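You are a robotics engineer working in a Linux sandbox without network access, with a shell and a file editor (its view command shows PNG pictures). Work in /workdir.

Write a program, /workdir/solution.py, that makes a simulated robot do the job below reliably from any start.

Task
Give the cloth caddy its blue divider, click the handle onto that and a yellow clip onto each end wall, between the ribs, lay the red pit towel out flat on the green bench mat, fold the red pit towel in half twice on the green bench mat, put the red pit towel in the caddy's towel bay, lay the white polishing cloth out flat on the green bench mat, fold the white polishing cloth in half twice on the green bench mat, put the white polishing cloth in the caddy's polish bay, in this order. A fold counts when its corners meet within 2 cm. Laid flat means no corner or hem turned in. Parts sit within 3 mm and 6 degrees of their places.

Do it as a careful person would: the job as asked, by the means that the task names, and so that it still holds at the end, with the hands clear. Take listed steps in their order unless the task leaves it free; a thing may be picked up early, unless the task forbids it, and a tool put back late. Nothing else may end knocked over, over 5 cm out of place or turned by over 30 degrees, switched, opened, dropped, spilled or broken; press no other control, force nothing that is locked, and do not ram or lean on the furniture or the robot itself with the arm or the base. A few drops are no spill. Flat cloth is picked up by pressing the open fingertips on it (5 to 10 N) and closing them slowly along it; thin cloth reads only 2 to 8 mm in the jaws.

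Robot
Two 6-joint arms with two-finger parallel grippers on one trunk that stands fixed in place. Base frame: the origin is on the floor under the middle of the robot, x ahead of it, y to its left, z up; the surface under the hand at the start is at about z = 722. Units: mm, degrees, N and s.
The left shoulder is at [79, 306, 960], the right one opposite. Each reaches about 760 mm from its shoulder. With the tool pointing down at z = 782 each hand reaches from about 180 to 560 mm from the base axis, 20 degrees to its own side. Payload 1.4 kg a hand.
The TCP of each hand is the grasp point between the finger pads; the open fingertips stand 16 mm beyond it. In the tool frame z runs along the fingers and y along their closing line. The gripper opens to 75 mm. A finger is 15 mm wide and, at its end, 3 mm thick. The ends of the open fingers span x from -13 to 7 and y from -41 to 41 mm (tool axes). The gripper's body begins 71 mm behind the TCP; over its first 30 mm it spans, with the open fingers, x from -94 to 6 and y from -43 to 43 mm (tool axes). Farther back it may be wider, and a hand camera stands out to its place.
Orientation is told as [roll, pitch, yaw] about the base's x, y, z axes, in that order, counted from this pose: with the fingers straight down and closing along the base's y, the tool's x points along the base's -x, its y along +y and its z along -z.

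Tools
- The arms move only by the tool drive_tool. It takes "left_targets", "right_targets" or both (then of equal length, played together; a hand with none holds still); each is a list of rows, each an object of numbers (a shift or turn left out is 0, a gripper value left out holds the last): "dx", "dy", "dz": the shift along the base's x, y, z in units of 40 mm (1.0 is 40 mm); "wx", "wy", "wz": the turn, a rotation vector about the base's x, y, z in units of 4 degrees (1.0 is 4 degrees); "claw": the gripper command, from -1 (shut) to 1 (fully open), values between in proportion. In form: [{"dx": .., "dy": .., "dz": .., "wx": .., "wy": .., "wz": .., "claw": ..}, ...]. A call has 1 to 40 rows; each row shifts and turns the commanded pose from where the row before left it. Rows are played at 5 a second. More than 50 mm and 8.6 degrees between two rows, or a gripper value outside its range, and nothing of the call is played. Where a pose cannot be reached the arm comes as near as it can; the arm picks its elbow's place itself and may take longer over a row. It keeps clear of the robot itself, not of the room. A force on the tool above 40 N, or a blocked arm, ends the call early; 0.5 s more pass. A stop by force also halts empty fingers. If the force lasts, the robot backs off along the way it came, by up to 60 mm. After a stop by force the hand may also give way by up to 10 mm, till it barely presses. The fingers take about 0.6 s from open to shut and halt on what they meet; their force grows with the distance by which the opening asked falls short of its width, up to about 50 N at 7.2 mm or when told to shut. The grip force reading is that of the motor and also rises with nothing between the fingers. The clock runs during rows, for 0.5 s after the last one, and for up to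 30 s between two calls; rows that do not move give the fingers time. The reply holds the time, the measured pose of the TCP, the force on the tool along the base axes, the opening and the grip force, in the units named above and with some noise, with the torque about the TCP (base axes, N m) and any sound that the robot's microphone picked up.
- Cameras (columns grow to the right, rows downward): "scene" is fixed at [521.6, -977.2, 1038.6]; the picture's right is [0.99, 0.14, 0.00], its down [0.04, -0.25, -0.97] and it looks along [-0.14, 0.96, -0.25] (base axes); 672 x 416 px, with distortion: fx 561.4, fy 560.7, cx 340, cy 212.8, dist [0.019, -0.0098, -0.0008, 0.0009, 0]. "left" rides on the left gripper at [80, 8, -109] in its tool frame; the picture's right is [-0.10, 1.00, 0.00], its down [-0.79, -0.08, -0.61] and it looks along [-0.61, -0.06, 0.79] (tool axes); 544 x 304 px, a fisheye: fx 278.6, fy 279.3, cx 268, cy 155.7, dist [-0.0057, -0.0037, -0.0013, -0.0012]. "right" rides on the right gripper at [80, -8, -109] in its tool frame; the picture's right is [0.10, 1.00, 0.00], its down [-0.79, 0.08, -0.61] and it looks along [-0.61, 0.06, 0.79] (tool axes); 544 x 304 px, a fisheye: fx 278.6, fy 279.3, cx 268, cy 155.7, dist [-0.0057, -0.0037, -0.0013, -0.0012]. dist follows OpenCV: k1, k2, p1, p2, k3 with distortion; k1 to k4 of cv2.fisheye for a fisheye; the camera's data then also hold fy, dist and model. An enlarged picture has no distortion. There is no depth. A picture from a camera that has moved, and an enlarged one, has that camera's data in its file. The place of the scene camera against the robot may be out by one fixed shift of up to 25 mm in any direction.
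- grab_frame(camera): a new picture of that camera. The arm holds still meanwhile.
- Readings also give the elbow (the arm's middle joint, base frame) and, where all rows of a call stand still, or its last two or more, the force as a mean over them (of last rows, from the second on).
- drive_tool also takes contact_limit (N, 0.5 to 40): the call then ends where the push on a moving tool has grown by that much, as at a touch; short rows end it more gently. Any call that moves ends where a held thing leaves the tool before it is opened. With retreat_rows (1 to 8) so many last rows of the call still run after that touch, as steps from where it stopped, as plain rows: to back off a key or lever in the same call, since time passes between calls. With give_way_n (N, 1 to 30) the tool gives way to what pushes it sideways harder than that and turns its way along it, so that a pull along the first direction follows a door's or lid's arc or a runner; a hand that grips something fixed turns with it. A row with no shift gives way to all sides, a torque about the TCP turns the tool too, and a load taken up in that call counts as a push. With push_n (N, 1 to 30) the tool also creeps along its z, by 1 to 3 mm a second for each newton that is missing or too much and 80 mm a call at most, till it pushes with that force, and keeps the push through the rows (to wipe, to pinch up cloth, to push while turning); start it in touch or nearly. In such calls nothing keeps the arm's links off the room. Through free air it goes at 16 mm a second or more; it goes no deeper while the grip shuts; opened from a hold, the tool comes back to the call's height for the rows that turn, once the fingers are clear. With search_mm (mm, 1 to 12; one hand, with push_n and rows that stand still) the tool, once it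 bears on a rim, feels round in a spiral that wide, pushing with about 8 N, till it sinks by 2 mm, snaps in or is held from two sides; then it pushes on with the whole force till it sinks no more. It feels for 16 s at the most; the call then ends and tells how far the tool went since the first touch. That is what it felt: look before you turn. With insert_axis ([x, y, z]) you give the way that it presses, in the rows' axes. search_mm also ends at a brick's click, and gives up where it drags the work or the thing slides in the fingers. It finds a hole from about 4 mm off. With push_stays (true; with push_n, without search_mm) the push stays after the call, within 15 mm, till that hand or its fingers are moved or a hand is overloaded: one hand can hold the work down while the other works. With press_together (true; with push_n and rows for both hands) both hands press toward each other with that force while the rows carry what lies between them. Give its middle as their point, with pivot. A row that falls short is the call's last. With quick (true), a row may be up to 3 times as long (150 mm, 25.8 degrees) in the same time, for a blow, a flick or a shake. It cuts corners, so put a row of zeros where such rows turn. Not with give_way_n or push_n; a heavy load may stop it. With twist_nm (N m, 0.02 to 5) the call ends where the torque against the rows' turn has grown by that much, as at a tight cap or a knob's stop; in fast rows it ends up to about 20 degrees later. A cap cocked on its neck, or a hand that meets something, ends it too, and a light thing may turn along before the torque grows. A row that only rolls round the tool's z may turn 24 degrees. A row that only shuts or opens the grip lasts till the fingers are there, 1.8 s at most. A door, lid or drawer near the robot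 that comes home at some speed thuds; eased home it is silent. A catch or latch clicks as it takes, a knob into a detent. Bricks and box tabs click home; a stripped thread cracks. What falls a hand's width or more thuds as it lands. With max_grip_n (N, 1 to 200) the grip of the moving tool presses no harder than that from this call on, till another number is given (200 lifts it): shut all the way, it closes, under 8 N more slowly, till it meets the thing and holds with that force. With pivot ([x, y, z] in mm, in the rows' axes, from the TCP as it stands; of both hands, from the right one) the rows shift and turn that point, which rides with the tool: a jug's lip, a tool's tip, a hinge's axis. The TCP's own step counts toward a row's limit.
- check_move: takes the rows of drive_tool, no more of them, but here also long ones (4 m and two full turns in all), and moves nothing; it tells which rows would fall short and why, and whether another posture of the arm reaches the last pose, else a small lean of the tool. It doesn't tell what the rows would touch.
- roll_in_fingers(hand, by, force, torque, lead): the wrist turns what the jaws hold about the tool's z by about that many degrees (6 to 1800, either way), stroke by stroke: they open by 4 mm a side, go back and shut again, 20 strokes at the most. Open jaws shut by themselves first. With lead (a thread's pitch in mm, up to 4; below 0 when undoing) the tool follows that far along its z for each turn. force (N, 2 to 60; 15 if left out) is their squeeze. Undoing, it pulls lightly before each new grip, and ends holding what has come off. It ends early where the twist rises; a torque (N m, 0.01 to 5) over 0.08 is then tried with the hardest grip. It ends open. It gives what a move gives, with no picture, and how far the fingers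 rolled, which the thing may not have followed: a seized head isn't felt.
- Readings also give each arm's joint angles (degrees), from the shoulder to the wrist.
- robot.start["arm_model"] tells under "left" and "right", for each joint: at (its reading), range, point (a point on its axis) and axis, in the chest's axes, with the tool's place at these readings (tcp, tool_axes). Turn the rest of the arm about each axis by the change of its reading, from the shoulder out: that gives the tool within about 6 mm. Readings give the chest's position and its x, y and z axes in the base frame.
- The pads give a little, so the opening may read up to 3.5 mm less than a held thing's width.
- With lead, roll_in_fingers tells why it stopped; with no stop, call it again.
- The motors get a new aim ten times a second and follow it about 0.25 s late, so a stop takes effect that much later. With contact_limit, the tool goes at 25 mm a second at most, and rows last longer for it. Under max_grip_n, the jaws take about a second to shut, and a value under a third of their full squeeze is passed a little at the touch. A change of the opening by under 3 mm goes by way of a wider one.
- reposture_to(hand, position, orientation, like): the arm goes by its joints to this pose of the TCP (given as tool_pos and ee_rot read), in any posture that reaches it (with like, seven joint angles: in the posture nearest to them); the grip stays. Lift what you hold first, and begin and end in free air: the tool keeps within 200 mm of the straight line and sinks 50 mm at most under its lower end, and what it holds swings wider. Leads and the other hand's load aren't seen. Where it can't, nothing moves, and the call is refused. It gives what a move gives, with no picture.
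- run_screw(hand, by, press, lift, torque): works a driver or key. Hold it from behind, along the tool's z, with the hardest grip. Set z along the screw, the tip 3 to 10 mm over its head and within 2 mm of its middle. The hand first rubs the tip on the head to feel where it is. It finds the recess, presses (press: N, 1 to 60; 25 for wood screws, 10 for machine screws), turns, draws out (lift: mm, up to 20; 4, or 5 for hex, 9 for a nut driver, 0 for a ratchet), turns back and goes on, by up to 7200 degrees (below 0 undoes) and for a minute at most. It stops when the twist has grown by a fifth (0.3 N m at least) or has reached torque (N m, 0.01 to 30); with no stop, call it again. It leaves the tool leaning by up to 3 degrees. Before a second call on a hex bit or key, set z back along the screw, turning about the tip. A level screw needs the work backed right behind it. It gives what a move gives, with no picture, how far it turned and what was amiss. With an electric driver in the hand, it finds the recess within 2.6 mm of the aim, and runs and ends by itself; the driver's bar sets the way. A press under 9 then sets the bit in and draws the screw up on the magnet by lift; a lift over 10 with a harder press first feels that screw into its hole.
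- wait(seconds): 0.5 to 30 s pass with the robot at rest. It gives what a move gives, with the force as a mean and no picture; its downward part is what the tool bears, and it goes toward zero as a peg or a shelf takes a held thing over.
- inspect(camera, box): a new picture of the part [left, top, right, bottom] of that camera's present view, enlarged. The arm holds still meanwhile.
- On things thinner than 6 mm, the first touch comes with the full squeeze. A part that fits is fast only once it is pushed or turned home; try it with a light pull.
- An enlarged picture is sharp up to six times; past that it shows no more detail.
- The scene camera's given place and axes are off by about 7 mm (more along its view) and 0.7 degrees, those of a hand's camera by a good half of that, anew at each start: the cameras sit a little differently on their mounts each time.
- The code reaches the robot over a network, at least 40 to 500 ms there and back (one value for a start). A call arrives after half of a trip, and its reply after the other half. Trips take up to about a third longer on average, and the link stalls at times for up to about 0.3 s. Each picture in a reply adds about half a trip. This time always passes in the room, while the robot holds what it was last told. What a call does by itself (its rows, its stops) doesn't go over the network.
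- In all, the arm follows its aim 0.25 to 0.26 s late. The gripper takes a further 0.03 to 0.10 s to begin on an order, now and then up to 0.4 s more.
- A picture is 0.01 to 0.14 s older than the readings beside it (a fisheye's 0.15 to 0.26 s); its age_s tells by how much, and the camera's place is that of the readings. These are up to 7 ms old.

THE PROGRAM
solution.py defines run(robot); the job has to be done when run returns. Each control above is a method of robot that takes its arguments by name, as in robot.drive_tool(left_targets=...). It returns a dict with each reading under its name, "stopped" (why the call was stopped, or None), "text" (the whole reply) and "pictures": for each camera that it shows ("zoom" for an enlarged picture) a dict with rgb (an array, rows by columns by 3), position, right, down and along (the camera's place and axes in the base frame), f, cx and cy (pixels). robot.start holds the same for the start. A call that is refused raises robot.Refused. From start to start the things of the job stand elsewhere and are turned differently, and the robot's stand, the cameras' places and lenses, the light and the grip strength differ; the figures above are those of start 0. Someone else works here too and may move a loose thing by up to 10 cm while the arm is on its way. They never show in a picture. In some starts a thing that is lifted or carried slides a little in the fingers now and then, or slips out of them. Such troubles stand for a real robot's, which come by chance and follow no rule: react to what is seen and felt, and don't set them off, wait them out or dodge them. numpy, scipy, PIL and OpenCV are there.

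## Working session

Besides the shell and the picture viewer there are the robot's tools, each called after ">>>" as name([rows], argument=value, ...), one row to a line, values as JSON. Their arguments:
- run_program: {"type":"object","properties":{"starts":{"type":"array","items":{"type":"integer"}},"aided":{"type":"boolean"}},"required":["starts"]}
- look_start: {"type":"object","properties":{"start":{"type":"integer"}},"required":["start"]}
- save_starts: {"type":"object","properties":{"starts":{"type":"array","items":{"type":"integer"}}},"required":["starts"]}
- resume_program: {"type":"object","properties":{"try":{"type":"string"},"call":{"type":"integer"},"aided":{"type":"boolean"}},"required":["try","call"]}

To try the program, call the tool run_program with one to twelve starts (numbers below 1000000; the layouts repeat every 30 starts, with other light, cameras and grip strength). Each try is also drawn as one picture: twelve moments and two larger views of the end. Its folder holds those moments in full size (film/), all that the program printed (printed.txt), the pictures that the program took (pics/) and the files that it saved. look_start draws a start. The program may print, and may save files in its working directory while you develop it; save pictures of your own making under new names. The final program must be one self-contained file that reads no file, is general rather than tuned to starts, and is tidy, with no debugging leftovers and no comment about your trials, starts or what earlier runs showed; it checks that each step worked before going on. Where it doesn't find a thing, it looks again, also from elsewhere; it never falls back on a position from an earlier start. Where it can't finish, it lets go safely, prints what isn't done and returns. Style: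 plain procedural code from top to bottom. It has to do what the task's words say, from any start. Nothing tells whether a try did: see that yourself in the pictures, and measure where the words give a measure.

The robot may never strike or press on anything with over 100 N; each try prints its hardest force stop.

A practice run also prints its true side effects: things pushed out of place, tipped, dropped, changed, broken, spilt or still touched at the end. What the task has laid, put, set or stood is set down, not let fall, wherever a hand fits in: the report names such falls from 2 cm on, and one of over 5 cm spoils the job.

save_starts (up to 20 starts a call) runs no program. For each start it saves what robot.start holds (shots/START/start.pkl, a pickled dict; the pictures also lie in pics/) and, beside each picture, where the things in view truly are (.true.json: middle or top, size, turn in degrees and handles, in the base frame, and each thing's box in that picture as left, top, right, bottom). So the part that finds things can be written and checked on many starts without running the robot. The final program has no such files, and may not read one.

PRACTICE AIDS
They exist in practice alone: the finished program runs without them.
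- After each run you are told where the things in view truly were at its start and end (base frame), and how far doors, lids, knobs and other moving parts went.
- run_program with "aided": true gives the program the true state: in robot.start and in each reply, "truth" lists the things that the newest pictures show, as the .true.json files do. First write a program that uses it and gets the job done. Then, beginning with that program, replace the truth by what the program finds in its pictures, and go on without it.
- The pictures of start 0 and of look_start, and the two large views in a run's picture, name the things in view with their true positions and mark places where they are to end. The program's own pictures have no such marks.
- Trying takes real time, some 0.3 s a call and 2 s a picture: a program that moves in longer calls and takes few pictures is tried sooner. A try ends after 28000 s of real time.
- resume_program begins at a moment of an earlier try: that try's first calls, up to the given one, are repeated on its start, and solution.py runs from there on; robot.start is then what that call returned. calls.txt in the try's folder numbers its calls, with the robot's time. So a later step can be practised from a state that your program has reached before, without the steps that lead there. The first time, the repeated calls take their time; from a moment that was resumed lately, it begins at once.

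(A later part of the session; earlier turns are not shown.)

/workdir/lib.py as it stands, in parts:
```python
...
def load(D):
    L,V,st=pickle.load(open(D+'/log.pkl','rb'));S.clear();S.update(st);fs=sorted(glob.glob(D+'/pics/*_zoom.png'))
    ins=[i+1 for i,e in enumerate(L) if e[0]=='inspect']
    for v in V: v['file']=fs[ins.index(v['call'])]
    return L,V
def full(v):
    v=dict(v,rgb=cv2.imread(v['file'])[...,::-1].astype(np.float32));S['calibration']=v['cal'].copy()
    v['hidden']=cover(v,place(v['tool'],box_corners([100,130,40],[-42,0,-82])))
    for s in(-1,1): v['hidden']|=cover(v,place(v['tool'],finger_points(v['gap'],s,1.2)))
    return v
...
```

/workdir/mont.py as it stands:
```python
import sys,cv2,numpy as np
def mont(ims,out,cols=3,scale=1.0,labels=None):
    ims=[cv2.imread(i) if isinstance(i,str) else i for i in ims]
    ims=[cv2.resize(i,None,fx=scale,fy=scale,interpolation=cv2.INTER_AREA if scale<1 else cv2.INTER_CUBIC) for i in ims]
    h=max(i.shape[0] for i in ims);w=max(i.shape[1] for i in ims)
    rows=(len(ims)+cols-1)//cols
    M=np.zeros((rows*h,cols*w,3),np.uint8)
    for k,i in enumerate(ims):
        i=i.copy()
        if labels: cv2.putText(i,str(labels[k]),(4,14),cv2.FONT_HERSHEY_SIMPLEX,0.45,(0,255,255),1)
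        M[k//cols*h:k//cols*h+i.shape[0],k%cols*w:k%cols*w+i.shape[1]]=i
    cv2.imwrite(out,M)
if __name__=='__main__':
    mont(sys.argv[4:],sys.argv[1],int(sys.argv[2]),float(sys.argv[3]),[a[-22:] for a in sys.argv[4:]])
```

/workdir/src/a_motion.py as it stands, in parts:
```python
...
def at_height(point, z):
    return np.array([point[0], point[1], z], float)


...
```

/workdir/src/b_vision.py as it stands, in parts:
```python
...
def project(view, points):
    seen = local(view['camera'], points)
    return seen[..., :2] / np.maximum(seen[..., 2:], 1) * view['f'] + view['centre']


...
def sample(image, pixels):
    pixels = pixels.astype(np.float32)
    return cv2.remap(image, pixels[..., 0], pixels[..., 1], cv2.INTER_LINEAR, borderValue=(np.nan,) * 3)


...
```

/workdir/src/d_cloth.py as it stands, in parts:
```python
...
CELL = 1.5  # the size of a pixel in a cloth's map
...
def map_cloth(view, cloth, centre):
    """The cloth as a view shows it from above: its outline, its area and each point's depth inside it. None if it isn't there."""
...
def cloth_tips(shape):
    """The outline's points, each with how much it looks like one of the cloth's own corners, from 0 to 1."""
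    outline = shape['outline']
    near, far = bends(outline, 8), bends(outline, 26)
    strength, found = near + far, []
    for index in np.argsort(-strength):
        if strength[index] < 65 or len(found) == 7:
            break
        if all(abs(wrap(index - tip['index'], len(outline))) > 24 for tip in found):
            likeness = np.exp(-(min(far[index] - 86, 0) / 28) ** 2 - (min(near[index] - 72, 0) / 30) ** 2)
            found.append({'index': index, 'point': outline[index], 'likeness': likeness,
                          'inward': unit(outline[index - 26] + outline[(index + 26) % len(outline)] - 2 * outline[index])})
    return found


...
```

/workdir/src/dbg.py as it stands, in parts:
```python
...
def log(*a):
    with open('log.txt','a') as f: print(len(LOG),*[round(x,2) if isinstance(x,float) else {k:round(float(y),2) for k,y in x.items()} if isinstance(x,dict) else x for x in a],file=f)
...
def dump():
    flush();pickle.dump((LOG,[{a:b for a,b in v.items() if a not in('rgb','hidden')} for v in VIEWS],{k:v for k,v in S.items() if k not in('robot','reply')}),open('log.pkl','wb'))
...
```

```bash
cd /workdir && cat src/c_parts.py
```

```text
# ---------------------------------------------------------------- finding the parts

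SIZE = {'divider': np.array([171.0, 4.0, 62.0]), 'handle': np.array([82.0, 20.0, 20.0]), 'clip': np.array([36.0, 11.0, 18.0])}
COLOUR = {'divider': 'blue', 'handle': 'black', 'clip': 'yellow'}
PLATE, TAB = np.array([171.0, 4.0, 40.0]), np.array([70.0, 4.0, 22.0])
BAY = {'polish': -89.0, 'towel': 89.0}


def part_edges(name):
    """A part's edges, drawn in a little for their rounding."""
    if name != 'divider':
        return box_edges(SIZE[name] - 0.55, np.zeros(3), 2.5, 2)
    plate, tab = box_edges(PLATE - 0.55, -11 * UP, 2, 3), box_edges(TAB - 0.55, 20 * UP, 2, 2)
    free = np.abs(plate[:, 0, 0]) > np.where(plate[:, 0, 2] > 0, 40, 66)
    return np.vstack([plate[free], tab[tab[:, 0, 2] > 12]])


def fit_part(views, name, pose, spread, span, axes=np.eye(3), pivot=None, colour=None):
    """Fits a part's pose to its outline. Spread: how far it may shift along and turn about the given axes.

    Gives the pose and the share of the outline in view that fits."""
    edges, images = part_edges(name), [tint(view, colour or COLOUR[name]) for view in views]
    basis = np.kron(np.eye(2), axes) * spread
    pivot = pose[0] if pivot is None else pivot
    state, fitted, share = np.zeros(7), pose, 0.0  # the seventh: by how much the whole outline looks wider
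    for width, scale in narrowing(span):
        matches, outline_count = [], 0
        for view, image in zip(views, images):
            placed = placed_edges(fitted, edges)
            facing = ((view['camera'][0] - placed[:, :1]) * placed[:, 1:]).sum(2) > 0
            outline = (facing[:, 0] != facing[:, 1]) & np.isfinite(sample(image, project(view, placed[:, :1]))[:, 0])
            found, pixels, normals = find_edges(view, image, placed, width)
            matches.append((view, edges[found & outline, 0], pixels[found & outline], normals[found & outline]))
            outline_count += outline.sum()
        for _ in range(3):
            normal, pull, fitting = np.eye(7), state.copy(), 0
            for view, points, pixels, normals in matches:
                residual, gradient = misfit(view, place(fitted, points), pixels, normals)
                jacobian = np.c_[by_motion(place(fitted, points), gradient, pivot) @ basis, 0.15 * length(gradient)]
                residual += jacobian[:, 6] * state[6]
                weighted = jacobian.T * weights(residual, 2 * scale) * 4
                normal, pull = normal + weighted @ jacobian, pull + weighted @ residual
                fitting += (np.abs(residual) < 2).sum()
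            state -= np.linalg.solve(normal, pull)
            motion = basis @ state[:6]
            fitted = pivot + motion[:3] + turn(motion[3:]) @ (pose[0] - pivot), turn(motion[3:]) @ pose[1]
            share = fitting / max(outline_count, 20)
    note_part(views, name, fitted, share)
    return fitted, share


def part_evidence(view, name, grid):
    """How much each point of a grid looks like a part, from -1 to 1."""
    pixels = project(view, grid)
    if name != 'handle':
        return np.sign(sample(tint(view, COLOUR[name]), pixels))
    light = sample(np.where(view['hidden'], np.nan, view['rgb'].mean(2)), pixels)
    around = cv2.morphologyEx(np.nan_to_num(light), cv2.MORPH_CLOSE, np.ones((35, 35)))
    evidence = np.clip((0.65 - light / (np.minimum(around, np.percentile(np.nan_to_num(light), 80)) + 1)) * 6, -1, 1)
    floor = local(frame('caddy'), sight_crossing(view, grid, FLOOR))
    on_label = (np.abs(np.abs(floor[..., 0] - 20) - 89) < LABEL[0] / 2 + 1) & (np.abs(floor[..., 1]) < LABEL[1] / 2 + 1)
    on_wall = over_caddy(view, grid, RIM, 0) != over_caddy(view, grid, FLOOR, -8)
    evidence[on_label | on_wall] = np.minimum(evidence[on_label | on_wall], 0.3)
    evidence[(sample(tint(view, 'grey'), pixels) < -0.1) | (sample(tint(view, 'not green'), pixels) < -0.1)] = -1
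    return evidence


def spot_part(views, name, centre, radius, known):
    """Looks for an upright part around a point on the surface that it stands on. Gives its pose, or None."""
    size = SIZE[name]
    grid = ground(centre + size[2] / 2 * UP, radius, 1.5 if radius < 120 else 3)
    layers = []
    for view in views:
        layers.append(np.nan_to_num(part_evidence(view, name, grid)))
        for other, other_size in known:
            layers[-1][sample(np.float32(cover(view, place(other, box_corners(other_size + 1)))), project(view, grid)) > 0.5] = -0.3
    pose, score = find_rectangle((np.mean(layers, 0) + np.max(layers, 0)) / 2, grid, size + [0, 16 * (name == 'divider'), 0], 8)
    note('spot', name, score)
    if score < 0.38:
        return None
    pose, share = fit_part(views, name, pose, np.array([8, 8, 0.5, 0.05, 0.05, 8]), 20 if name == 'divider' else 7)
    return pose if share > 0.45 else None


def find_parts(hand, name):
    """Finds the loose parts of one kind. Gives their poses, and the boxes of all loose parts seen near them."""
    polish, towel = (place(frame('caddy'), [BAY[bay], 0, FLOOR]) for bay in ('polish', 'towel'))
    mat = at_height(frame('mat')[0], MAT_TOP)
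    places = [(polish, 90, (0, 60)), (polish, 90, (-60, 30)), (mat + [0, 90, 0], 170, (0,)), (towel, 90, (0, 40)), (polish, 200, (0, 60))]
    if name == 'divider':
        places = [(at_height(mat, FLOOR) + [x, y, 0], 200, (0,)) for x, y in ((160, 50), (160, -100), (0, 0), (160, 220))]
    for centre, radius, spins in places:
        views = []
        for spin in spins:
            travel(hand, sight_pose(hand, centre, 170 + 0.7 * radius, spin, 30 * (name == 'divider'), 0.15 + 0.005 * abs(spin)), 75)
            views.append(look(hand))
            caddy_in_place(views[-1])
        views = [blanked(view, fitted_parts()) for view in views]
        boxes = []
        for kind in ('divider',) if name == 'divider' else ('clip', 'clip', 'handle')[:2 + (name == 'handle')]:
            pose = spot_part(views, kind, centre, radius, boxes + fitted_parts())
            boxes += [(pose, SIZE[kind])] if pose else []
        if any(size is SIZE[name] for _, size in boxes):
            return [pose for pose, size in boxes if size is SIZE[name]], boxes
    raise RuntimeError(f'no loose {name} was found standing upright')


# ---------------------------------------------------------------- choosing a grip

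def grips(name):
    """The ways to hold a part: a cost, the tool's pose in the part's frame, and the width between the jaws."""
    if name == 'divider':
        options = [(abs(tilt - 36) / 10, [0, 0, 22], 90, tilt, [1, 0, 8], TAB[0]) for tilt in range(24, 52, 3)]
    else:
        options = [(abs(tilt) / 10 + abs(shift) / 5, [shift, 0, 4], 0, tilt, [1, 0, 8], SIZE[name][1])
                   for tilt in range(-16, 33, 8) for shift in np.arange(-2, 3) * SIZE[name][0] / 8]
    if name == 'clip':
        options += [(2 + abs(tilt) / 10 + depth / 8, [0, 0, 9], 90, tilt, [2.5, 0, TIP[2] - depth], SIZE[name][0])
                    for tilt in [*range(-24, 32, 8), *range(32, 56, 2)] for depth in ((6, 11, 16) if tilt > 40 else (6,))]
    for cost, point, heading, tilt, pad, width in options:
        rotation = aim(UP, heading, tilt)[1]
        yield cost, (point - rotation @ pad, rotation), width


def hand_points(hand, gap):
    body = np.array([[x, y, -71] for x in np.linspace(-94, 6, 11) for y in np.linspace(-43, 43, 9)])
    camera = place(S['mount'][hand], box_corners([24] * 3, [0, 0, -15]))
    stalk = camera.mean(0) + [[-x, 0, 4] for x in range(0, 90, 6)]
    return np.vstack([finger_points(gap, -1), finger_points(gap, 1), body, camera, (camera[::2] + camera[1::2]) / 2, stalk])


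def caddy_walls():
    boxes = [(centre, size) for side in (-1, 1) for centre, size in
             (([0, 90 * side], [368, 8]), ([180 * side, 0], [8, 188]), ([0, 80 * side], [12, 12]))]
    return [(compose(frame('caddy'), (np.r_[centre, TABLE], np.eye(3))), np.r_[size, 2 * (RIM - TABLE)]) for centre, size in boxes]


def clearance(points, boxes):
    room = points[:, 2].min() - TABLE + 2
    for pose, size in boxes:
        beyond = np.abs(local(pose, points)) - size / 2
        room = min(room, (length(np.maximum(beyond, 0)) + np.minimum(beyond.max(1), 0)).min())
    return room


def awkwardness(hand, pose, points, boxes):
    """A cost that grows as a pose nears the limits of the arm or brings the hand close to something."""
    spare = min(reserve(hand, pose), reserve(hand, raised(pose, 35)) + 5)
    if spare < -5:
        return np.inf
    room = clearance(place(pose, points), boxes)
    if room >= 0 and pose[0][0] < 380:
        room = min(room, *(trunk_room(balls_at(hand, raised(pose, height))) for height in (0, 45)))
    return np.inf if room < 0 else max(0, 16 - spare) ** 2 / 50 + max(0, 9 - room) ** 2 / 5


def either_way(pose):
    return [pose, (pose[0], pose[1] @ yaw(180))]


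def choose_carry(hand, name, source, target, loose, seat):
    """The best way for a hand to take a part from one pose to another."""
    best, shapes = {'cost': np.inf}, {}
    around = caddy_walls() + fitted_parts() + [box for box in loose if box[0] is not source]
    for cost, grip, width in grips(name):
        gap = min(75, width + 15)
        if gap not in shapes:
            shapes[gap] = hand_points(hand, gap)
        body = shapes[gap] if grip[1][2, 2] < -0.8 or name == 'divider' else np.vstack([shapes[gap], np.linspace(TIP, S['mount'][hand][0], 20)[2:]])
        carry = {'hand': hand, 'name': name, 'size': SIZE[name], 'grip': grip, 'width': width, 'gap': gap, 'cost': cost}
        for key, pose, boxes in (('target', target, fitted_parts() if seat else around), ('source', source, around)):
            if carry['cost'] < best['cost']:
                costs = [awkwardness(hand, compose(way, grip), body, boxes) for way in either_way(pose)]
                carry.update({key: either_way(pose)[np.argmin(costs)], 'cost': carry['cost'] + min(costs)})
        if carry['cost'] < best['cost']:
            best = carry
    return best


def choose_carries(hand, name, sources, seat, loose, direct=True):
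    """The carries that bring one of the parts to its seat: one, or two with a change of grip on the mat."""
    options = [(0 if direct else np.inf, [choose_carry(hand, name, source, seat, loose, True)]) for source in sources]
    if name != 'divider' and min(extra + carries[0]['cost'] for extra, carries in options) > 12:
        spots = [(at_height(frame('mat')[0], MAT_TOP + SIZE[name][2] / 2) + [x, y, 0], yaw(angle))
                 for x in (-90, -20, 50, 110) for y in (120, 60, 0) for angle in range(0, 180, 20)]
        onward = [choose_carry(hand, name, spot, seat, loose, True) for spot in spots if all(length(spot[0] - box[0][0]) > 65 for box in loose)]
        options += [(2 + 3 * (helper != hand), [choose_carry(helper, name, source, last['source'], loose, False), last])
                    for last in sorted(onward, key=lambda carry: carry['cost'])[:24] if last['cost'] < np.inf
                    for helper in SIDE for source in sources]
    costs = [extra + sum(carry['cost'] for carry in carries) for extra, carries in options]
    if min(costs) == np.inf:
        raise RuntimeError(f'the {name} stands where it cannot be gripped')
    note_carries(options[np.argmin(costs)][1])
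    return options[np.argmin(costs)][1]


# ---------------------------------------------------------------- fitting the parts

ENTRY = {'divider': 40.0, 'handle': 10.0, 'clip': 14.0}  # how far above its seat a part first meets the caddy or the divider
SEARCH = [(0, 0), (0, 0), (-1.8, -1), (1.8, 1), (0, 0), (-1.8, 1.8), (1.8, -1.8), (-3.3, -1.5), (3.3, 1.5), (0, -2.5), (0, 2.5)]


def seat_of(name, end=0):
    height = {'divider': FLOOR + 31, 'handle': FLOOR + 62, 'clip': RIM - 5}[name]
    return compose(frame('caddy'), (np.array([177.5 * end, 0, height]), yaw(90)))


def as_felt(view, pose):
    """Corrects a pose found in a view by what the arm's model is off by there."""
    return compose(true_pose(view['hand'], view['read'], errors_of(view['hand'])), compose(invert(view['tool']), pose))


def holds(carry):
    return -4.5 < opening(carry['hand']) - carry['width'] < 1.5


def let_go(hand, gap):
    """Opens the hand where it stands and draws it back."""
    relax(hand)
    plan(hand, claw=opening(hand), rows=1)
    plan(hand, claw=gap, rows=2)
    pause(hand, 2)
    back = raised((place(goal(hand), [0, 0, -10]), goal(hand)[1]), 5)
    plan(hand, back, step=8)
    plan(hand, raised(back, 30), step=15)
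    if not play():
        plan(hand, raised(back, 30), gap, step=12)
        play()
    S['held'].pop(hand, None)
    loosen('caddy', 2)


def pick(carry):
    """Grips a part and lifts it. Tells whether the hand has it."""
    hand, name = carry['hand'], carry['name']
    depth = SIZE[name][2] / 2 - place(carry['grip'], [7, 0, TIP[2]])[2]
    change_to(hand)
    travel(hand, raised(compose(carry['source'], carry['grip']), depth + 26), carry['gap'])
    for glance in range(4):
        view = look(hand)
        locate(view)
        source, share = fit_part([blanked(view, fitted_parts())], name, carry['source'], np.array([1.5, 1.5, 0.3, 0.1, 0.1, 3]), 12)
        if share < (0.25 if name == 'handle' else 0.4):
            if not glance:
                return False
            break
        pose = as_felt(view, compose(source, carry['grip']))
        if not glance:
            hover(hand, raised(pose, depth), 9)
        if line_up(hand, raised(pose, depth), tolerance=1.0 if name == 'divider' else 1.7) and glance:
            break
    note_truth('before grip', name, compose(invert(frame('caddy')), source), tips(hand) - place(pose, TIP))
    dip(hand, max(2, tips(hand)[2] - place(pose, TIP)[2] - depth + 2), 2)
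    plan(hand, pose, step=5)
    arrived = play() and tool(hand)[0][2] - pose[0][2] < min(4.5, depth - 2)
    note('at grip', tips(hand) - place(pose, TIP), S['reply'][hand + '_wrist_force'])
    if arrived:
        plan(hand, claw=carry['width'] - 3, rows=4)
        plan(hand, claw=0, rows=1)
        pause(hand, 1)
        play()
    note('closed', opening(hand))
    if not arrived or not holds(carry):
        let_go(hand, carry['gap'])
        return False
    S['held'][hand] = carry
    carry['grip'] = place(carry['grip'], local(pose, tool(hand)[0]) * [1, 0, 1]), carry['grip'][1]
    plan(hand, raised(pose, 20), step=6)
    plan(hand, raised(pose, 90 if name == 'divider' else 55), step=20)
    play()
    return still_holds(carry)


def still_holds(carry):
    if not holds(carry):
        S['held'].pop(carry['hand'], None)
    return holds(carry)


def lower(hand, pose, force=0.0):
    """Goes down to a pose in short stages for as long as the hand follows. Gives the height that is left."""
    left = tool(hand)[0][2] - pose[0][2]
    for _ in range(8):
        before = left
        plan(hand, raised(pose, max(-1, left - 10)), rows=4, push=-force * UP)
        play()
        left = tool(hand)[0][2] - pose[0][2]
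        note('lower', force, tool(hand)[0] - pose[0], S['reply'][hand + '_wrist_force'])
        if left < 1.5 or before - left < 3:
            break
    return left


def measure_hold(carry, view, colour=None):
    """Finds how the part sits in the fingers. Tells whether it shows there."""
    pose, share = fit_part([view], carry['name'], compose(view['tool'], invert(carry['grip'])), np.array([2, 1, 2, 1.5, 4, 1.5]),
                           32, view['tool'][1], place(view['tool'], [0, 0, 8]), colour)
    if share > 0.45:
        carry['grip'] = compose(invert(pose), view['tool'])
    return share > 0.45


def set_down(carry):
    hand = carry['hand']
    travel(hand, raised(compose(carry['target'], carry['grip']), 20))
    measure_hold(carry, look(hand, FINGERS), 'not green' if carry['name'] == 'handle' else None)
    plan(hand, raised(compose(carry['target'], carry['grip']), -1), step=4)
    play()
    let_go(hand, carry['gap'])


def engaged(carry, pose):
    """Whether the held part has entered its seat, rather than resting on it or passing beside it."""
    off = local(compose(pose, invert(carry['grip'])), compose(tool(carry['hand']), invert(carry['grip']))[0])
    return off[2] < ENTRY[carry['name']] - 4 and abs(off[1]) < 4.5


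def line_up_over(carry, seat):
    """Lines the held part up over a seat by sight. Gives the tool's pose for the seat, or None if the caddy had moved away."""
    hand, entry = carry['hand'], ENTRY[carry['name']]
    for glance in range(5):
        view = look(hand, WIDE)
        if not caddy_in_place(view):
            return None
        pose = as_felt(view, compose(compose(frame('caddy'), seat), carry['grip']))
        if not glance:
            hover(hand, raised(pose, entry), 7)
        if line_up(hand, raised(pose, entry), local(carry['grip'], -carry['size'][2] / 2 * UP)) and glance:
            break
    return pose


def insert(carry):
    """Puts the held part into its seat and lets go of it. Tells whether it got that far."""
    hand, name, entry = carry['hand'], carry['name'], ENTRY[carry['name']]
    seat, snaps = compose(invert(frame('caddy')), carry['target']), S['snaps']
    for index, offset in enumerate(SEARCH):
        if name == 'handle' and index % 4 == 0:  # it is too glossy to be measured against the caddy
            travel(hand, sight_pose(hand, place(frame('mat'), [-50, 60, MAT_TOP]), 200, slant=0.5))
            measure_hold(carry, look(hand, FINGERS), 'not green')
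        travel(hand, raised(compose(compose(frame('caddy'), seat), carry['grip']), entry + 16), height=CLEAR + 25 * (name == 'divider'))
        if name != 'handle':
            measure_hold(carry, look(hand, AHEAD if name == 'divider' else FINGERS))
        pose = line_up_over(carry, shifted(seat, np.r_[offset, 0]))
        if not still_holds(carry):
            return False
        if not pose:
            continue
        note_truth('above', name, seat, tips(hand) - place(pose, TIP) + np.r_[offset, 0])
        dip(hand, tool(hand)[0][2] - pose[0][2] - entry + 6, 4)
        play()
        note_truth('dipped', name, seat, tips(hand) - place(pose, TIP) + np.r_[offset, 0])
        left = lower(hand, pose)
        for force in (5,) if name == 'divider' else (7, 13):
            if engaged(carry, pose) and S['snaps'] == snaps:
                left = lower(hand, pose, force)
                note_truth('pushed', name, seat, tips(hand) - place(pose, TIP))
        if S['snaps'] > snaps or engaged(carry, pose) and left < 12:
            let_go(hand, carry['gap'])
            note_truth('released', name, seat, 0)
            return True
        relax(hand)
        plan(hand, raised(tool(hand), entry + 14 - left), step=8)
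        play()
        loosen('caddy', 2)
    raise RuntimeError(f'the {name} does not go into its place')


def press_home(hand, name, part, force):
    """Presses on a part's top with the shut fingers."""
    top = part[0] + SIZE[name][2] / 2 * UP
    poses = [aim(top, heading, tilt) for tilt in range(0, 58, 3) for heading in outward(hand, top) + np.array([0, -15, 15, 30])]
    shape = hand_points(hand, 0)
    pose = min(poses, key=lambda pose: awkwardness(hand, pose, shape, fitted_parts() if name == 'clip' else []) + 10 * pose[1][2, 2])
    touch = np.array([np.interp(-pose[1][2, 0], [0, 0.2], [1, 6]), 0, TIP[2]])
    pose = top - pose[1] @ touch, pose[1]
    travel(hand, raised(pose, 20), 0)
    hover(hand, pose, 8)
    line_up(hand, pose, touch, 1.2)
    dip(hand, tool(hand)[0][2] - pose[0][2] + 2, 3)
    plan(hand, rows=4, push=-force * UP)
    play()
    note('press', tool(hand)[0] - pose[0], S['reply'][hand + '_wrist_force'])
    plan(hand, rows=2, push=np.zeros(3))
    plan(hand, raised(pose, 40), step=15)
    play()
    loosen('caddy', 2)


def inspect_seat(name, end):
    """Looks at a part's seat from two sides. Gives the part's pose there, or None if it doesn't show."""
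    views = []
    change_to('left')
    for spin in (-60, 20):
        travel('left', sight_pose('left', seat_of(name, end)[0], 200, spin, 10), 75)
        views.append(look('left'))
        caddy_in_place(views[-1])
    fits = [fit_part(views, name, raised(seat_of(name, end), lift), np.array([1.5, 1.5, 5, 2, 2, 1]), 7) for lift in (0, 6)]
    pose, share = max(fits, key=lambda fit: fit[1])
    return pose if share > 0.35 else None


def made_fast(name, end, snaps):
    """Makes sure that an inserted part is home: by its snap, or else by sight and by pressing on it."""
    for force in (10, 16, 22, 0):
        if S['snaps'] > snaps:
            return True
        pose = inspect_seat(name, end)
        if not pose:
            return False
        home = length(pose[0] - seat_of(name, end)[0]) < 2.5 and pose[1][2, 2] > np.cos(np.radians(1.5 if name == 'divider' else 5))
        if home and (name == 'divider' or not force):
            return True
        if force:
            press_home('left', name, pose, force)
            note_truth('pressed', name, compose(invert(frame('caddy')), seat_of(name, end)), 0)
    return length(pose[0] - seat_of(name, end)[0]) < 4


def clear_way():
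    """Moves the loose parts that the divider would land on to the mat."""
    for _ in range(6):
        change_to('left')
        _, loose = find_parts('left', 'handle')
        spans = [local(frame('caddy'), place(pose, box_corners(size)))[:, 0] for pose, size in loose]
        blocking = [box for box, span in zip(loose, spans) if span.min() < 11 and span.max() > -11]
        if not blocking:
            return
        name = 'clip' if blocking[0][1] is SIZE['clip'] else 'handle'
        carry = choose_carries('left', name, [blocking[0][0]], seat_of(name, name == 'clip'), loose, False)[0]
        if pick(carry):
            set_down(carry)
    raise RuntimeError("a loose part stays in the divider's way")


def mount(hand, name, end=0):
    """Finds a loose part and fits it to the caddy."""
    for _ in range(5):
        change_to(hand)
        sources, loose = find_parts(hand, name)
        carries = choose_carries(hand, name, sources, seat_of(name, end), loose)
        if len(carries) == 2:
            if not pick(carries[0]):
                continue
            set_down(carries[0])
        snaps = S['snaps']
        if pick(carries[-1]) and insert(carries[-1]) and made_fast(name, end, snaps):
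            seat = compose(invert(frame('caddy')), seat_of(name, end))
            S['fitted'] += [(raised(seat, -11), PLATE), (raised(seat, 20), TAB)] if name == 'divider' else [(seat, SIZE[name])]
            return
    raise RuntimeError(f'the {name} could not be picked up and fitted')
```

```bash
cd /workdir && cat show.py cl.sh t31.py sc.py ed.py; grep -n "inspect" runs/011_start3/calls.txt | tail -12 | cut -c1-120; grep -n "inspect" runs/011_start6/calls.txt | tail -14 | cut -c1-120
```

```text
exec(open('/workdir/lib.py').read())
L,V=load(sys.argv[1]);V=eval('V['+sys.argv[2]+']') if ':' in sys.argv[2] else [v for v in V if v['call'] in eval('['+sys.argv[2]+']')]
n=min(len(V),int(sys.argv[3]) if len(sys.argv)>3 else 4)
mont([overlay(v) for v in V],'/workdir/v/a.png',n,min(1,3.3/n),['%d %s'%(v['call'],v['who'][-30:]) for v in V])
#!/bin/bash
# compact cloth log
grep -v "locate\|fingertips\| lifted \|hardest press" runs/$1/log.txt | sed -e 's/ hand out of reach, approached as far as the arm can: row [0-9]* (/ OOR /g; s/the arm would meet the //g; s/lay_flat>//; s/, /,/g' | cut -c1-${2:-150}
# python3 t31.py batch start:call,call ... : zoomed cloth maps
exec(open('/workdir/sc.py').read().split("if __name__")[0])
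ims=[];names=[]
for a in sys.argv[2:]:
    s,cs=a.split(':');L,Vs=load(f'runs/{sys.argv[1]}_start{s}')
    for v in Vs:
        if str(v['call']) in cs.split(','): ims.append(topview(v,.62,160,False));names.append(s+':'+str(v['call']))
mont(ims,'/workdir/v/a.png',3,1,names)
# python3 sc.py cols dir [dir...] : top-view maps of the cloth
exec(open('/workdir/lib.py').read())
def topview(v,res=1.6,rad=185,marks=True):
    w=full(v);c=v['cloth'];m=frame('mat')[0];mid=c['outline'].mean(0)
    g=ground(at_height(m if length((mid-m)*FLAT)<90 else mid,726),rad,res).transpose(1,0,2)[::-1,::-1]
    im=np.nan_to_num(sample(w['rgb'],project(w,g)))[...,::-1].astype(np.uint8).copy();px=lambda p:((g[0,0]-p)[...,1::-1]/res).round().astype(np.int32)
    if marks:
        for i,p in enumerate(c['own']): u=px(p).tolist();cv2.circle(im,u,2,(255,0,0),-1);cv2.putText(im,str(i),u,0,.4,(255,0,0))
        for p,q in v.get('pinches',[]): cv2.line(im,px(p).tolist(),px(q).tolist(),(0,200,255),2)
    return im
if __name__=='__main__':
    cols=int(sys.argv[1]);ims=[];names=[]
    for D in sys.argv[2:]:
        L,Vs=load(D);Vs=[v for v in Vs if 'cloth' in v]
        for v in Vs: ims.append(topview(v,370*cols/1960));names.append('%s:%d %.2f'%(D.split('start')[1],v['call'],v['cloth']['truth']['lies_open']))
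    while len(ims)%cols: ims.append(ims[0]*0);names.append('')
    mont(ims,'/workdir/v/a.png',cols,1,names)
import re
def sub(f,a,b,n=1):
    s=open('/workdir/src/'+f).read();assert s.count(a)>=1,(f,a);assert n==0 or s.count(a)==n,(f,a,s.count(a));open('/workdir/src/'+f,'w').write(s.replace(a,b))
def setdef(f,name,new):
    s=open('/workdir/src/'+f).read();m=re.search(r'^def '+name+r'\(.*?\n\n\n',s,re.S|re.M);assert m,name
    open('/workdir/src/'+f,'w').write(s[:m.start()]+(new.strip('\n')+'\n\n\n' if new.strip() else '')+s[m.end():])
84:84 212.5 s inspect
86:86 214.6 s inspect
94:94 246.0 s inspect
96:96 248.1 s inspect
98:98 250.2 s inspect
107:107 280.7 s inspect
109:109 283.4 s inspect
111:111 286.6 s inspect
113:113 289.6 s inspect
121:121 308.9 s inspect
124:124 311.8 s inspect
134:134 341.9 s inspect
50:50 118.6 s inspect
62:62 162.4 s inspect
64:64 164.6 s inspect
73:73 197.2 s inspect
75:75 199.3 s inspect
77:77 201.4 s inspect
86:86 235.9 s inspect
88:88 238.6 s inspect
90:90 242.0 s inspect
96:96 252.7 s inspect
100:100 265.6 s inspect
108:108 293.1 s inspect
111:111 296.1 s inspect
121:121 335.1 s inspect
```

```bash
cd /workdir && cat mock.py lib.py
```

```text
"""Dry run of solution.py against a kinematic stand-in with a crude renderer (no physics)."""
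import sys,os,pickle,json,time,copy,traceback,numpy as np,cv2
from scipy.spatial.transform import Rotation as Rot
M={};exec(open('/workdir/src/a_motion.py').read()+open('/workdir/src/b_vision.py').read(),M);globals().update({k:v for k,v in M.items() if k[0]!='_'})
class Robot:
    class Refused(Exception): pass
    def __init__(s,n):
        s.start=pickle.load(open(f'/workdir/shots/{n%30}/start.pkl','rb'));th={};s.rng=np.random.default_rng(n)
        for c in ['scene','left','right']:
            for t in json.load(open(f'/workdir/shots/{n%30}/pics/000_{c}.true.json'))['things']: th[(t['name'],str(t.get('centre')))]=t
        s.start['truth']=list(th.values());s.st={k:copy.deepcopy(v) for k,v in s.start.items() if k!='pictures'};s.st['text']='';s.n=0;s.low=1e9;s.lim={};s.near={}
        s.cmd={h:(np.array(s.st[h+'_tool_pos']),Rot.from_euler('xyz',s.st[h+'_ee_rot'],degrees=True).as_matrix()@DOWN) for h in SIDE}
        s.q={h:inverse(h,s.cmd[h]) for h in SIDE};s.err={h:ARM_GUESS+ARM_SPREAD*s.rng.normal(size=21)*.8 for h in SIDE}
        s.mount={h:compose(invert(s.cmd[h]),picture_pose(s.start['pictures'][h])) for h in SIDE}
        T={t['name']:t for t in s.st['truth']};s.T=T;s.cad=np.array(T['cloth caddy']['centre'])*FLAT;s.mat=s.cad+[-25,-268,0]
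        s.parts=[dict(name=t['name'],pose=(np.array(t['centre']),yaw(t['yaw'])),size=np.array(t['size']),held=None) for t in s.st['truth'] if t['name'] in('blue divider','carrying handle','yellow label clip')]
        s.cloth={k:np.array(T[k]['corners'])*FLAT+726*UP for k in('red pit towel','white polishing cloth') if k in T};s.hold={};s.done={k:0 for k in s.cloth}
    def true(s,h): return compose(base_error(h,s.err[h]),forward(h,s.q[h]+joint_error(s.err[h],s.q[h])-PLAY*np.tanh((inverse(h,s.cmd[h])-s.q[h])/.3)))
    def room(s,h):
        t=s.true(h);r=place(t,TIP)[2]-724.5
        for P in s.parts:
            if P['held'] and P['held'][0]==h:
                c=compose(t,P['held'][1])[0];x,y,_=abs(c-s.cad);k=P['name'][0]
                r=min(r,c[2]-(757 if k=='b' else 788 if k=='c' and x<6 and y<20 else 761 if k=='y' and x>160 and y<20 else 733))
        if len(s.hold)==2:
            d=length(place(s.true('left'),TIP)-place(s.true('right'),TIP));s.d0=getattr(s,'d0',None) or d;r=min(r,s.d0+4-d+(99 if getattr(s,'long',0) and s.row<s.rows-5 else 0))
        else: s.d0=None
        return r
    def upd(s):
        for P,t in zip(s.parts,[t for t in s.st['truth'] if t['name'] in('blue divider','carrying handle','yellow label clip')]): t['centre']=P['pose'][0].tolist();t['yaw']=bearing(P['pose'][1][:,0])
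    def reply(s): s.upd();s.n+=1;assert s.n<3000;return dict(copy.deepcopy(s.st),pictures={})
    def wait(s,seconds): s.st['time_s']+=seconds;return s.reply()
    def relay(s,k):
        s.done[k]+=1;d=s.done[k];a=130 if k[0]=='r' else 125
        P=[[[-130,60],[-70,60],[-50,130],[110,-60],[60,-110]],[[-a,a],[a-50,a],[a,a-50],[a,-a],[-a,-a]],[[-a,a],[a,a],[a,-a],[-a,-a]],[[-a,a],[0,a],[0,-a],[-a,-a]],[[-a,0],[0,0],[0,-a],[-a,-a]]]
        if d<=5: p=np.array(P[d-1])+s.mat[:2]
        else: p=np.array(P[2])/2+s.cad[:2]+[89 if k[0]=='r' else -89,0]
        s.cloth[k]=np.c_[p,[727]*len(p)];s.T[k]['own_corners']=s.cloth[k][[0,2,3,4] if d<3 else [0,1,2,3]].tolist();s.T[k]['lies_open']=[.5,.9,1,.5,.25,.25][min(d,6)-1]
    def drive_tool(s,**k):
        ns={len(k[h+'_targets']) for h in SIDE if h+'_targets' in k};assert len(ns)==1 and 1<=min(ns)<=40,ns
        s.st['text']='';s.long=min(ns)>8;s.d0=getattr(s,'d0',None);json.dumps(k,allow_nan=False);q=3 if k.get('quick') else 1
        for i in range(min(ns)):
          s.row,s.rows=i,min(ns)
          for h in SIDE:
            if h+'_targets' not in k: continue
            r=k[h+'_targets'][i]
            d=40*np.array([r.get(a,0) for a in('dx','dy','dz')],float);w=4*np.array([r.get(a,0) for a in('wx','wy','wz')],float)
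            assert np.linalg.norm(d)<=50*q and np.linalg.norm(w)<=8.6*q and abs(r.get('claw',0))<=1,(d,w)
            s.cmd[h]=(s.cmd[h][0]+d,turn(w)@s.cmd[h][1]);c=inverse(h,s.cmd[h]);b=(DEAD_BAND-PLAY)*s.rng.uniform(.9,1.2,6)
            if (c<JOINT_LOW-[5,5,12,5,5,5]).any() or (c>JOINT_HIGH+3.9).any(): s.lim.setdefault('>'.join([x.name for x in traceback.extract_stack()][3:-3]),(s.n,h,c.round().tolist()))
            q0=s.q[h].copy();q1=np.clip(q0,c-b,c+b);r0=s.room(h)
            for a_ in np.arange(1,11)/10 if r0<60 else [1]:
                s.q[h]=q0+a_*(q1-q0)
                if s.room(h)<min(0,r0)-1e-9: a_-=.1;s.q[h]=q0+a_*(q1-q0);break
            if a_<1:
                for P in s.parts:
                    if P['held'] and P['name'][0]!='b' and P['pose'][0][2]>750 and not P.get('snap') and s.st[h+'_opening']<30: P['snap']=1;s.st['text']='heard: snap'
            p,R=forward(h,s.q[h]);t=s.true(h);tip=place(t,TIP);s.low=min(s.low,tip[2])
            s.st[h+'_tool_pos']=list(p.round(1));s.st[h+'_ee_rot']=list(Rot.from_matrix(R@DOWN).as_euler('xyz',degrees=True).round(1))
            if 'claw' in r:
                g=37.5*(r['claw']+1)
                for P in s.parts:
                    wd=abs(t[1][:,1]@P['pose'][1]).round()@np.minimum(P['size'],70)
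                    if P['held'] and P['held'][0]==h:
                        if g>wd: P['held']=None
                        else: g=wd-1;P['pose']=compose(t,P['held'][1])
                    elif g<wd<=s.st[h+'_opening'] and (abs(local(P['pose'],tip))<P['size']/2+6).all(): P['held']=(h,compose(invert(t),P['pose']));g=wd-1
                if g<3 and h not in s.hold and s.st[h+'_opening']>=3 and tip[2]<740:
                    for n_,C in s.cloth.items():
                        if cv2.pointPolygonTest(np.float32(C[:,:2]),tuple(map(float,tip[:2])),True)>-25: s.hold[h]=n_
                if h in s.hold:
                    if g>8:
                        n_=s.hold.pop(h)
                        if not s.hold: s.relay(n_)
                    else: g=3
                s.st[h+'_opening']=g
          B={h:arm_balls(h,inverse(h,s.cmd[h])) for h in SIDE};who='>'.join([x.name for x in traceback.extract_stack()][3:-3])
          for nm,val,lim in(('arms',arms_apart(B['left'],B['right']).min(),14),('beam',min(map(trunk_room,B.values())),5)):
            if val<s.near.get((nm,who),(lim,))[0]: s.near[nm,who]=(round(val),s.n+1,i)
        s.st['time_s']+=.2*min(ns)+.8
        return s.reply()
    def grab_frame(s,camera): s.n+=1;return dict(stopped=None,text='',truth=s.st['truth'],pictures={camera:s.start['pictures'][camera]})
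    def inspect(s,camera,box):
        h=camera;s.n+=1;s.st['time_s']+=.4
        if h=='scene': return dict(stopped=None,text='',truth=s.st['truth'],pictures={'zoom':s.start['pictures'][h]})
        a=(np.array([[x,y] for x in np.linspace(box[0],box[2],3) for y in np.linspace(box[1],box[3],3)])-[268,155.7])/278.6;r=length(a)[:,None]+1e-9;a=a/r*np.tan(r)
        f=544/np.ptp(a,axis=0).max();c=272-f*(a.max(0)+a.min(0))/2;e=s.err[h];t=s.true(h)
        v=dict(camera=compose(t,(s.mount[h][0]+e[6:9],turn(e[9:12])@s.mount[h][1])),f=f*3,centre=(c-.4)*3+1);im=np.full((1632,1632,3),190,np.uint8)
        def draw(P,col,hull=True):
            P=np.array(P,float)
            if hull: P=(P[:,None,None]+(P[None,:,None]-P[:,None,None])*np.linspace(0,1,30)[:,None]).reshape(-1,3);P=P[local(v['camera'],P)[:,2]>15]
            if len(P)>2: u=project(v,P).round().astype(np.int32);cv2.fillPoly(im,[cv2.convexHull(u) if hull else u],col)
        draw(box_corners([700,1800,0],s.mat+[155,200,722]),(205,170,115));draw(box_corners([320,330,0],s.mat+724*UP),(85,145,112))
        draw(box_corners(CADDY,s.cad+743.8*UP),(165,168,172))
        for x in(-69,109): draw(box_corners(LABEL,s.cad+[x,0,726.6]),(70,70,72))
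        draw(box_corners([40,130,4],s.cad+[165,-193,724]),(130,130,132))
        for n_,C in s.cloth.items(): draw(C,(205,75,68) if n_[0]=='r' else (215,215,210),False)
        for P in sorted(s.parts,key=lambda P:-length(P['pose'][0]-v['camera'][0])):
            if P['name'][0]=='b': [draw(place(P['pose'],b),(30,165,210)) for b in(box_corners([171,4,40],[0,0,-11]),box_corners([70,4,22],[0,0,20]))]
            else: draw(place(P['pose'],box_corners(P['size']-.6)),(45,44,43) if P['name'][0]=='c' else (235,205,45))
        for sd in(-1,1): draw(place(t,finger_points(s.st[h+'_opening'],sd)[::1][[0,2,15,17,-1,-3,-16,-18]]*[1,1,1]-np.array([[0,0,0],[0,sd*1.4,0]]+[[0,0,0]]*2+[[0,sd*12,0],[0,0,0],[0,sd*12,0],[0,0,0]])),(65,65,63))
        im=cv2.GaussianBlur(cv2.resize(im,(544,544),interpolation=cv2.INTER_AREA),(0,0),.7);cv2.imwrite('pics/%03d_zoom.png'%s.n,im[...,::-1])
        p,R=compose(forward(h,s.q[h]),s.mount[h])
        return dict(stopped=None,text='',truth=s.st['truth'],pictures={'zoom':dict(rgb=im,position=p,right=R[:,0],down=R[:,1],along=R[:,2],f=f,cx=c[0],cy=c[1])})
for n in map(int,sys.argv[1:]):
    d=f'/tmp/mock_start{n}';os.system(f'rm -rf {d}; mkdir -p {d}/pics');os.chdir(d);G={'__name__':'solution'};t=time.time()
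    exec(compile(open('/workdir/solution.py').read(),'/workdir/solution.py','exec'),G);r=Robot(n)
    try: G['run'](r)
    except Exception: traceback.print_exc()
    print(n,'calls',r.n,'sim s',round(r.st['time_s']),'lowest',round(r.low),'cpu',round(time.time()-t,1),list(r.lim.items())[:2],r.near,flush=True);os.system('grep -A14 EXC log.txt 2>/dev/null|grep -v "\\^"|tail -8')
import glob,pickle,os,sys,json
from mont import mont
exec(''.join(open(f).read() for f in sorted(glob.glob('/workdir/src/[a-d]_*.py'))))
np.set_printoptions(suppress=True,linewidth=200,precision=1,floatmode='fixed')
def load(D):
    L,V,st=pickle.load(open(D+'/log.pkl','rb'));S.clear();S.update(st);fs=sorted(glob.glob(D+'/pics/*_zoom.png'))
    ins=[i+1 for i,e in enumerate(L) if e[0]=='inspect']
    for v in V: v['file']=fs[ins.index(v['call'])]
    return L,V
def full(v):
    v=dict(v,rgb=cv2.imread(v['file'])[...,::-1].astype(np.float32));S['calibration']=v['cal'].copy()
    v['hidden']=cover(v,place(v['tool'],box_corners([100,130,40],[-42,0,-82])))
    for s in(-1,1): v['hidden']|=cover(v,place(v['tool'],finger_points(v['gap'],s,1.2)))
    return v
def dots(im,v,P,col,r=1):
    for u in project(v,np.reshape(P,(-1,3))):
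        if abs(u).max()<2000: cv2.circle(im,tuple((u*8).round().astype(int).tolist()),int(r*8),col,-1,cv2.LINE_AA,3)
def overlay(v):
    v=full(v);im=cv2.imread(v['file'])
    for n,c,e in LANDMARKS: e=placed_edges(frame(n),e);dots(im,v,e[in_sight(v,c,e),0],(0,0,255),.7)
    cv2.drawContours(im,cv2.findContours(np.uint8(v['hidden']),0,1)[0],-1,(255,0,255))
    for n,p in v.get('parts',[]): dots(im,v,placed_edges(p,part_edges(n))[:,0],(255,0,0) if n!='divider' else (0,255,255),.7)
    return im
```

```bash
cd /workdir && cat > t36.py <<'E'
# python3 t36.py cols batch_start:call,call ... raw zoom pictures
exec(open('/workdir/lib.py').read())
ims=[];names=[]
for a in sys.argv[2:]:
    s,cs=a.split(':');b,n=s.split('_');L,Vs=load(f'runs/{b}_start{n}')
    for v in Vs:
        if str(v['call']) in cs.split(','): ims.append(cv2.imread(v['file']));names.append(s+':'+str(v['call']))
c=int(sys.argv[1])
while len(ims)%c: ims.append(ims[0]*0);names.append('')
mont(ims,'/workdir/v/a.png',c,min(1,3.6/c),names)
E
python3 t36.py 4 011_3:96,98,124,134 011_6:77,88,90,111; ./cl.sh 011_start4 170 | tail -22
```

```text
117 SHAPE 0.86 True stray 5.75 [217.7 245.7 220.1 239.2]
117   true open 0.85 top 760.0 own [[120,-129,1],[132,115,1],[-78,127,36],[-88,-107,8]] d [244,210,234,209,323,312]
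119 shut left open 2.4 tilt 36 dir 73 off [ 8.2 -3.3  2.6] Fz 15.3
119 shut right open 1.7 tilt 0 dir -97 off [12.5  0.1  3.6] Fz 11.0
122 placed [([-73,108,11],2.4),([-105,-69,20],1.6)] own [[-94,-72,4],[-56,120,4],[-97,114,20],[-87,-108,11]]
127 SHAPE 0.41 True stray 8.92 [ 94.0 246.0 110.6 260.5]
127   true open 0.41 top 751.0 own [[-100,-94,6],[-54,130,5],[-100,120,17],[-84,-111,5]] d [228,47,231,23,214,242]
133 SHAPE 0.41 True stray 7.65 [ 93.5 248.6 109.9 257.2]
133   true open 0.41 top 751.0 own [[-100,-94,6],[-54,130,5],[-100,120,17],[-84,-111,5]] d [228,47,231,23,214,242]
133 ===== fold2 357.8 one
133 fold2 by one hand
135 shut right open 2.4 tilt 11 dir -99 off [13.6 -0.4  5.6] Fz 16.7
138 placed [([-69,118,32],2.7)] own [[-68,116,11],[-51,129,6],[-102,119,10],[-46,119,39]]
141 SHAPE 0.21 True stray 10.69 [ 99.7 108.4 123.1 134.5]
141   true open 0.22 top 760.0 own [[-62,131,8],[-48,146,6],[-99,118,13],[-39,134,9]] d [20,58,62,23,39,15]
144 ===== stow 382.4 side
144 stow 2.0 [0.4 0.9 0.0] 74.78
146 shut right open 3.2 tilt 20 dir 54 off [19.1 -0.7 10.2] Fz 7.6
149 over bay open 0.23 top 917.0 own [[-91,303,160],[-50,145,14],[-102,150,19],[-84,257,183]] d [163,52,108,46,153,117]
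150 placed [([-85,301,31],3.2)] own [[-88,282,25],[-50,145,14],[-101,151,14],[-64,294,34]]
155 stowed open 0.28 top 777.0 own [[-89,284,28],[-50,145,14],[-101,151,14],[-64,312,32]] d [144,51,165,37,133,167]
155 END sim 415.4 real 1053.2 cpu 18.91
```

View /workdir/v/a.png

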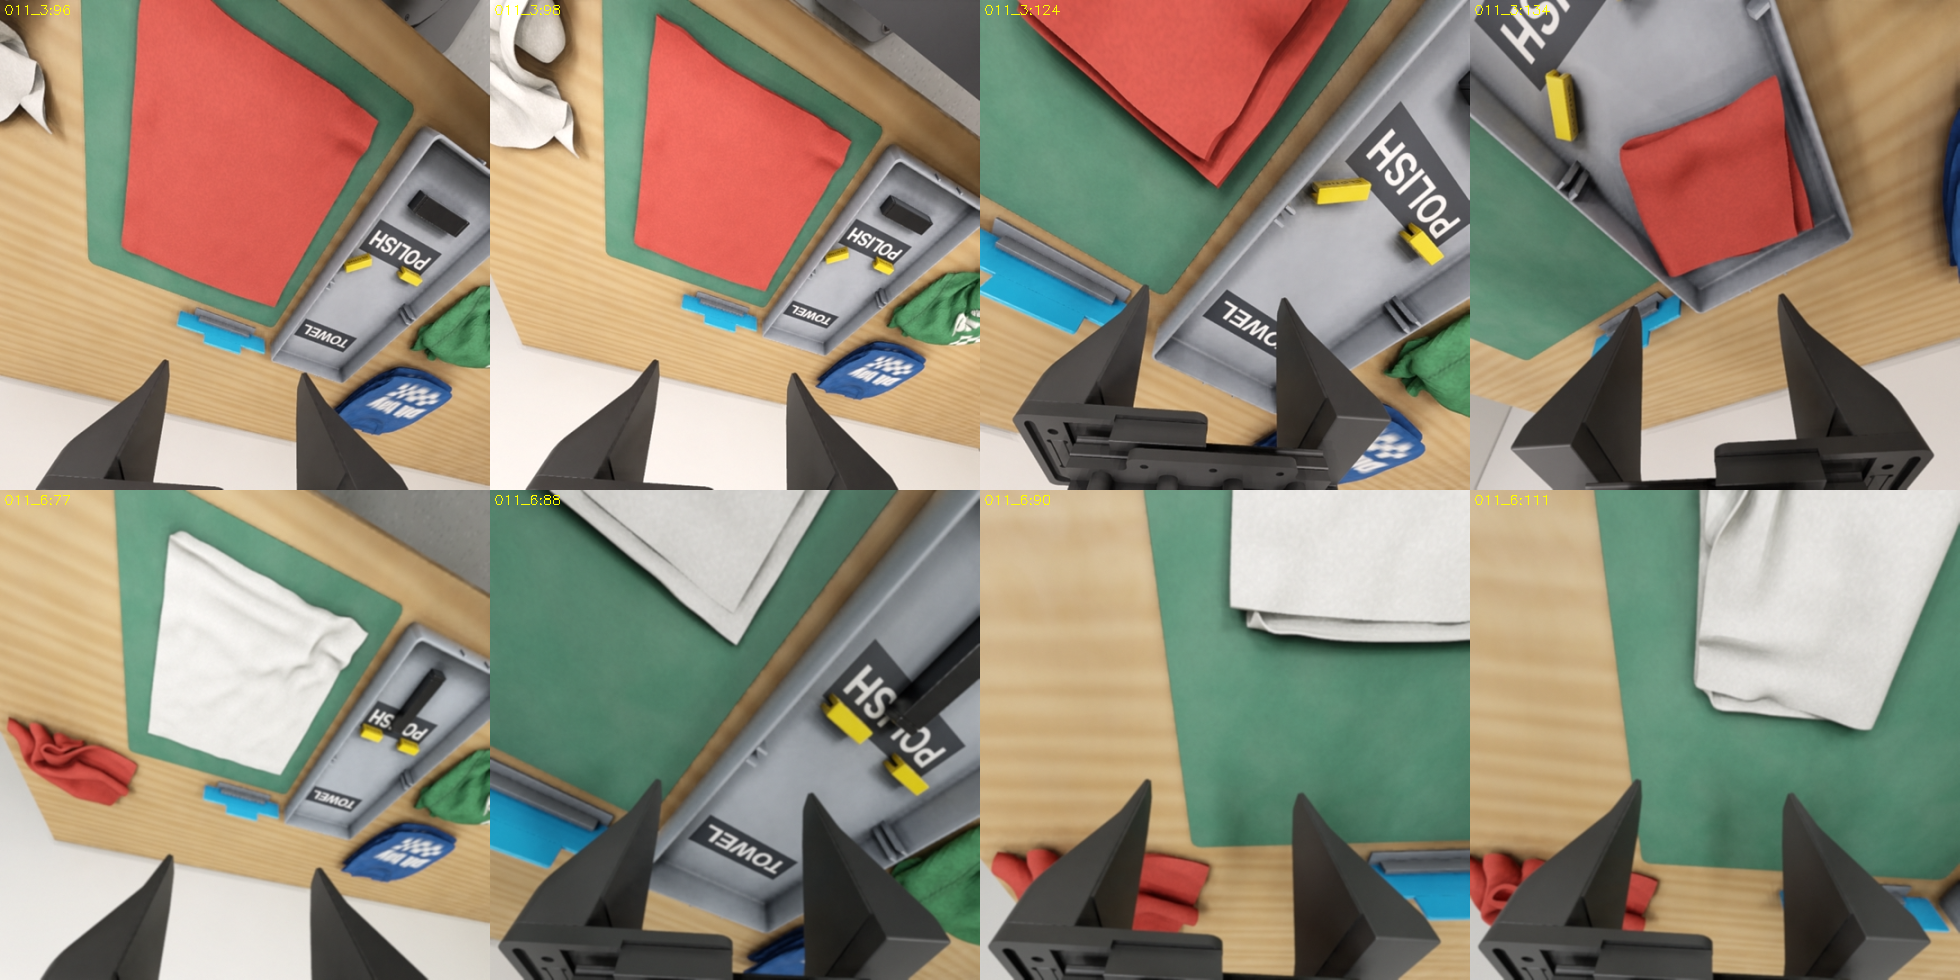

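```bash
cd /workdir && cat > t37.py <<'E'
# dataset of outline tips with labels
exec(open('/workdir/lib.py').read())
D=[]
for d in sorted(glob.glob('runs/0*_start*')):
    if not os.path.exists(d+'/log.pkl') or int(d[5:8])<8: continue
    try: L,Vs=load(d)
    except Exception as e: continue
    for v in Vs:
        if 'cloth' not in v: continue
        c=v['cloth'];w=full(v)
        if 'holder' not in S: continue
        sh=map_cloth(w,dict(c,side=259.),at_height(c['outline'].mean(0),727))
        if not sh: continue
        im=np.nan_to_num(sample(w['rgb'],project(w,sh['grid']))).astype(np.uint8)
        D.append(dict(d=d,call=v['call'],who=v['who'],col=c['colour'],own=c['own'],truth=c['truth'],outline=sh['outline'],open=sh['open'],im=im,g0=sh['grid'][0,0],depth=sh['depth'].astype(np.float16),cam=w['camera'][0],middle=sh['middle']))
pickle.dump(D,open('tips.pkl','wb'));print(len(D));import collections;print(collections.Counter((x['d'][5:8],x['col']) for x in D))
E
timeout 500 python3 t37.py
```

```text
146
Counter({('011', 'white'): 48, ('011', 'red'): 38, ('009', 'white'): 32, ('009', 'red'): 28})
```

```bash
cd /workdir && cat > t38.py <<'E'
exec(open('/workdir/lib.py').read())
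D=pickle.load(open('tips.pkl','rb'));ims=[];names=[]
for x in D:
    if 'lay_flat' not in x['who'] or x['open']>0.8: continue
    ts=cloth_tips(x);c=((x['middle']-x['g0'])[:2]/CELL).astype(int);r=125
    im=cv2.copyMakeBorder(x['im'],r,r,r,r,0)[c[1]:c[1]+2*r,c[0]:c[0]+2*r,::-1].copy();px=lambda p:((p-x['g0'])[:2]/CELL-c+r).round().astype(int).tolist()
    for i,p in enumerate(x['own']): cv2.putText(im,str(i),px(p),0,.4,(255,0,0));cv2.circle(im,px(p),1,(255,0,0),-1)
    for t in ts: cv2.circle(im,px(t['point']),int(2+8*t['likeness']),(0,255,255))
    ims.append(im);names.append('%s:%d %.2f'%(x['d'][6:].replace('start',''),x['call'],x['open']))
print(len(ims))
while len(ims)%8: ims.append(ims[0]*0);names.append('')
mont(ims[:64],'/workdir/v/a.png',8,1,names)
E
python3 t38.py
```

```text
71
```

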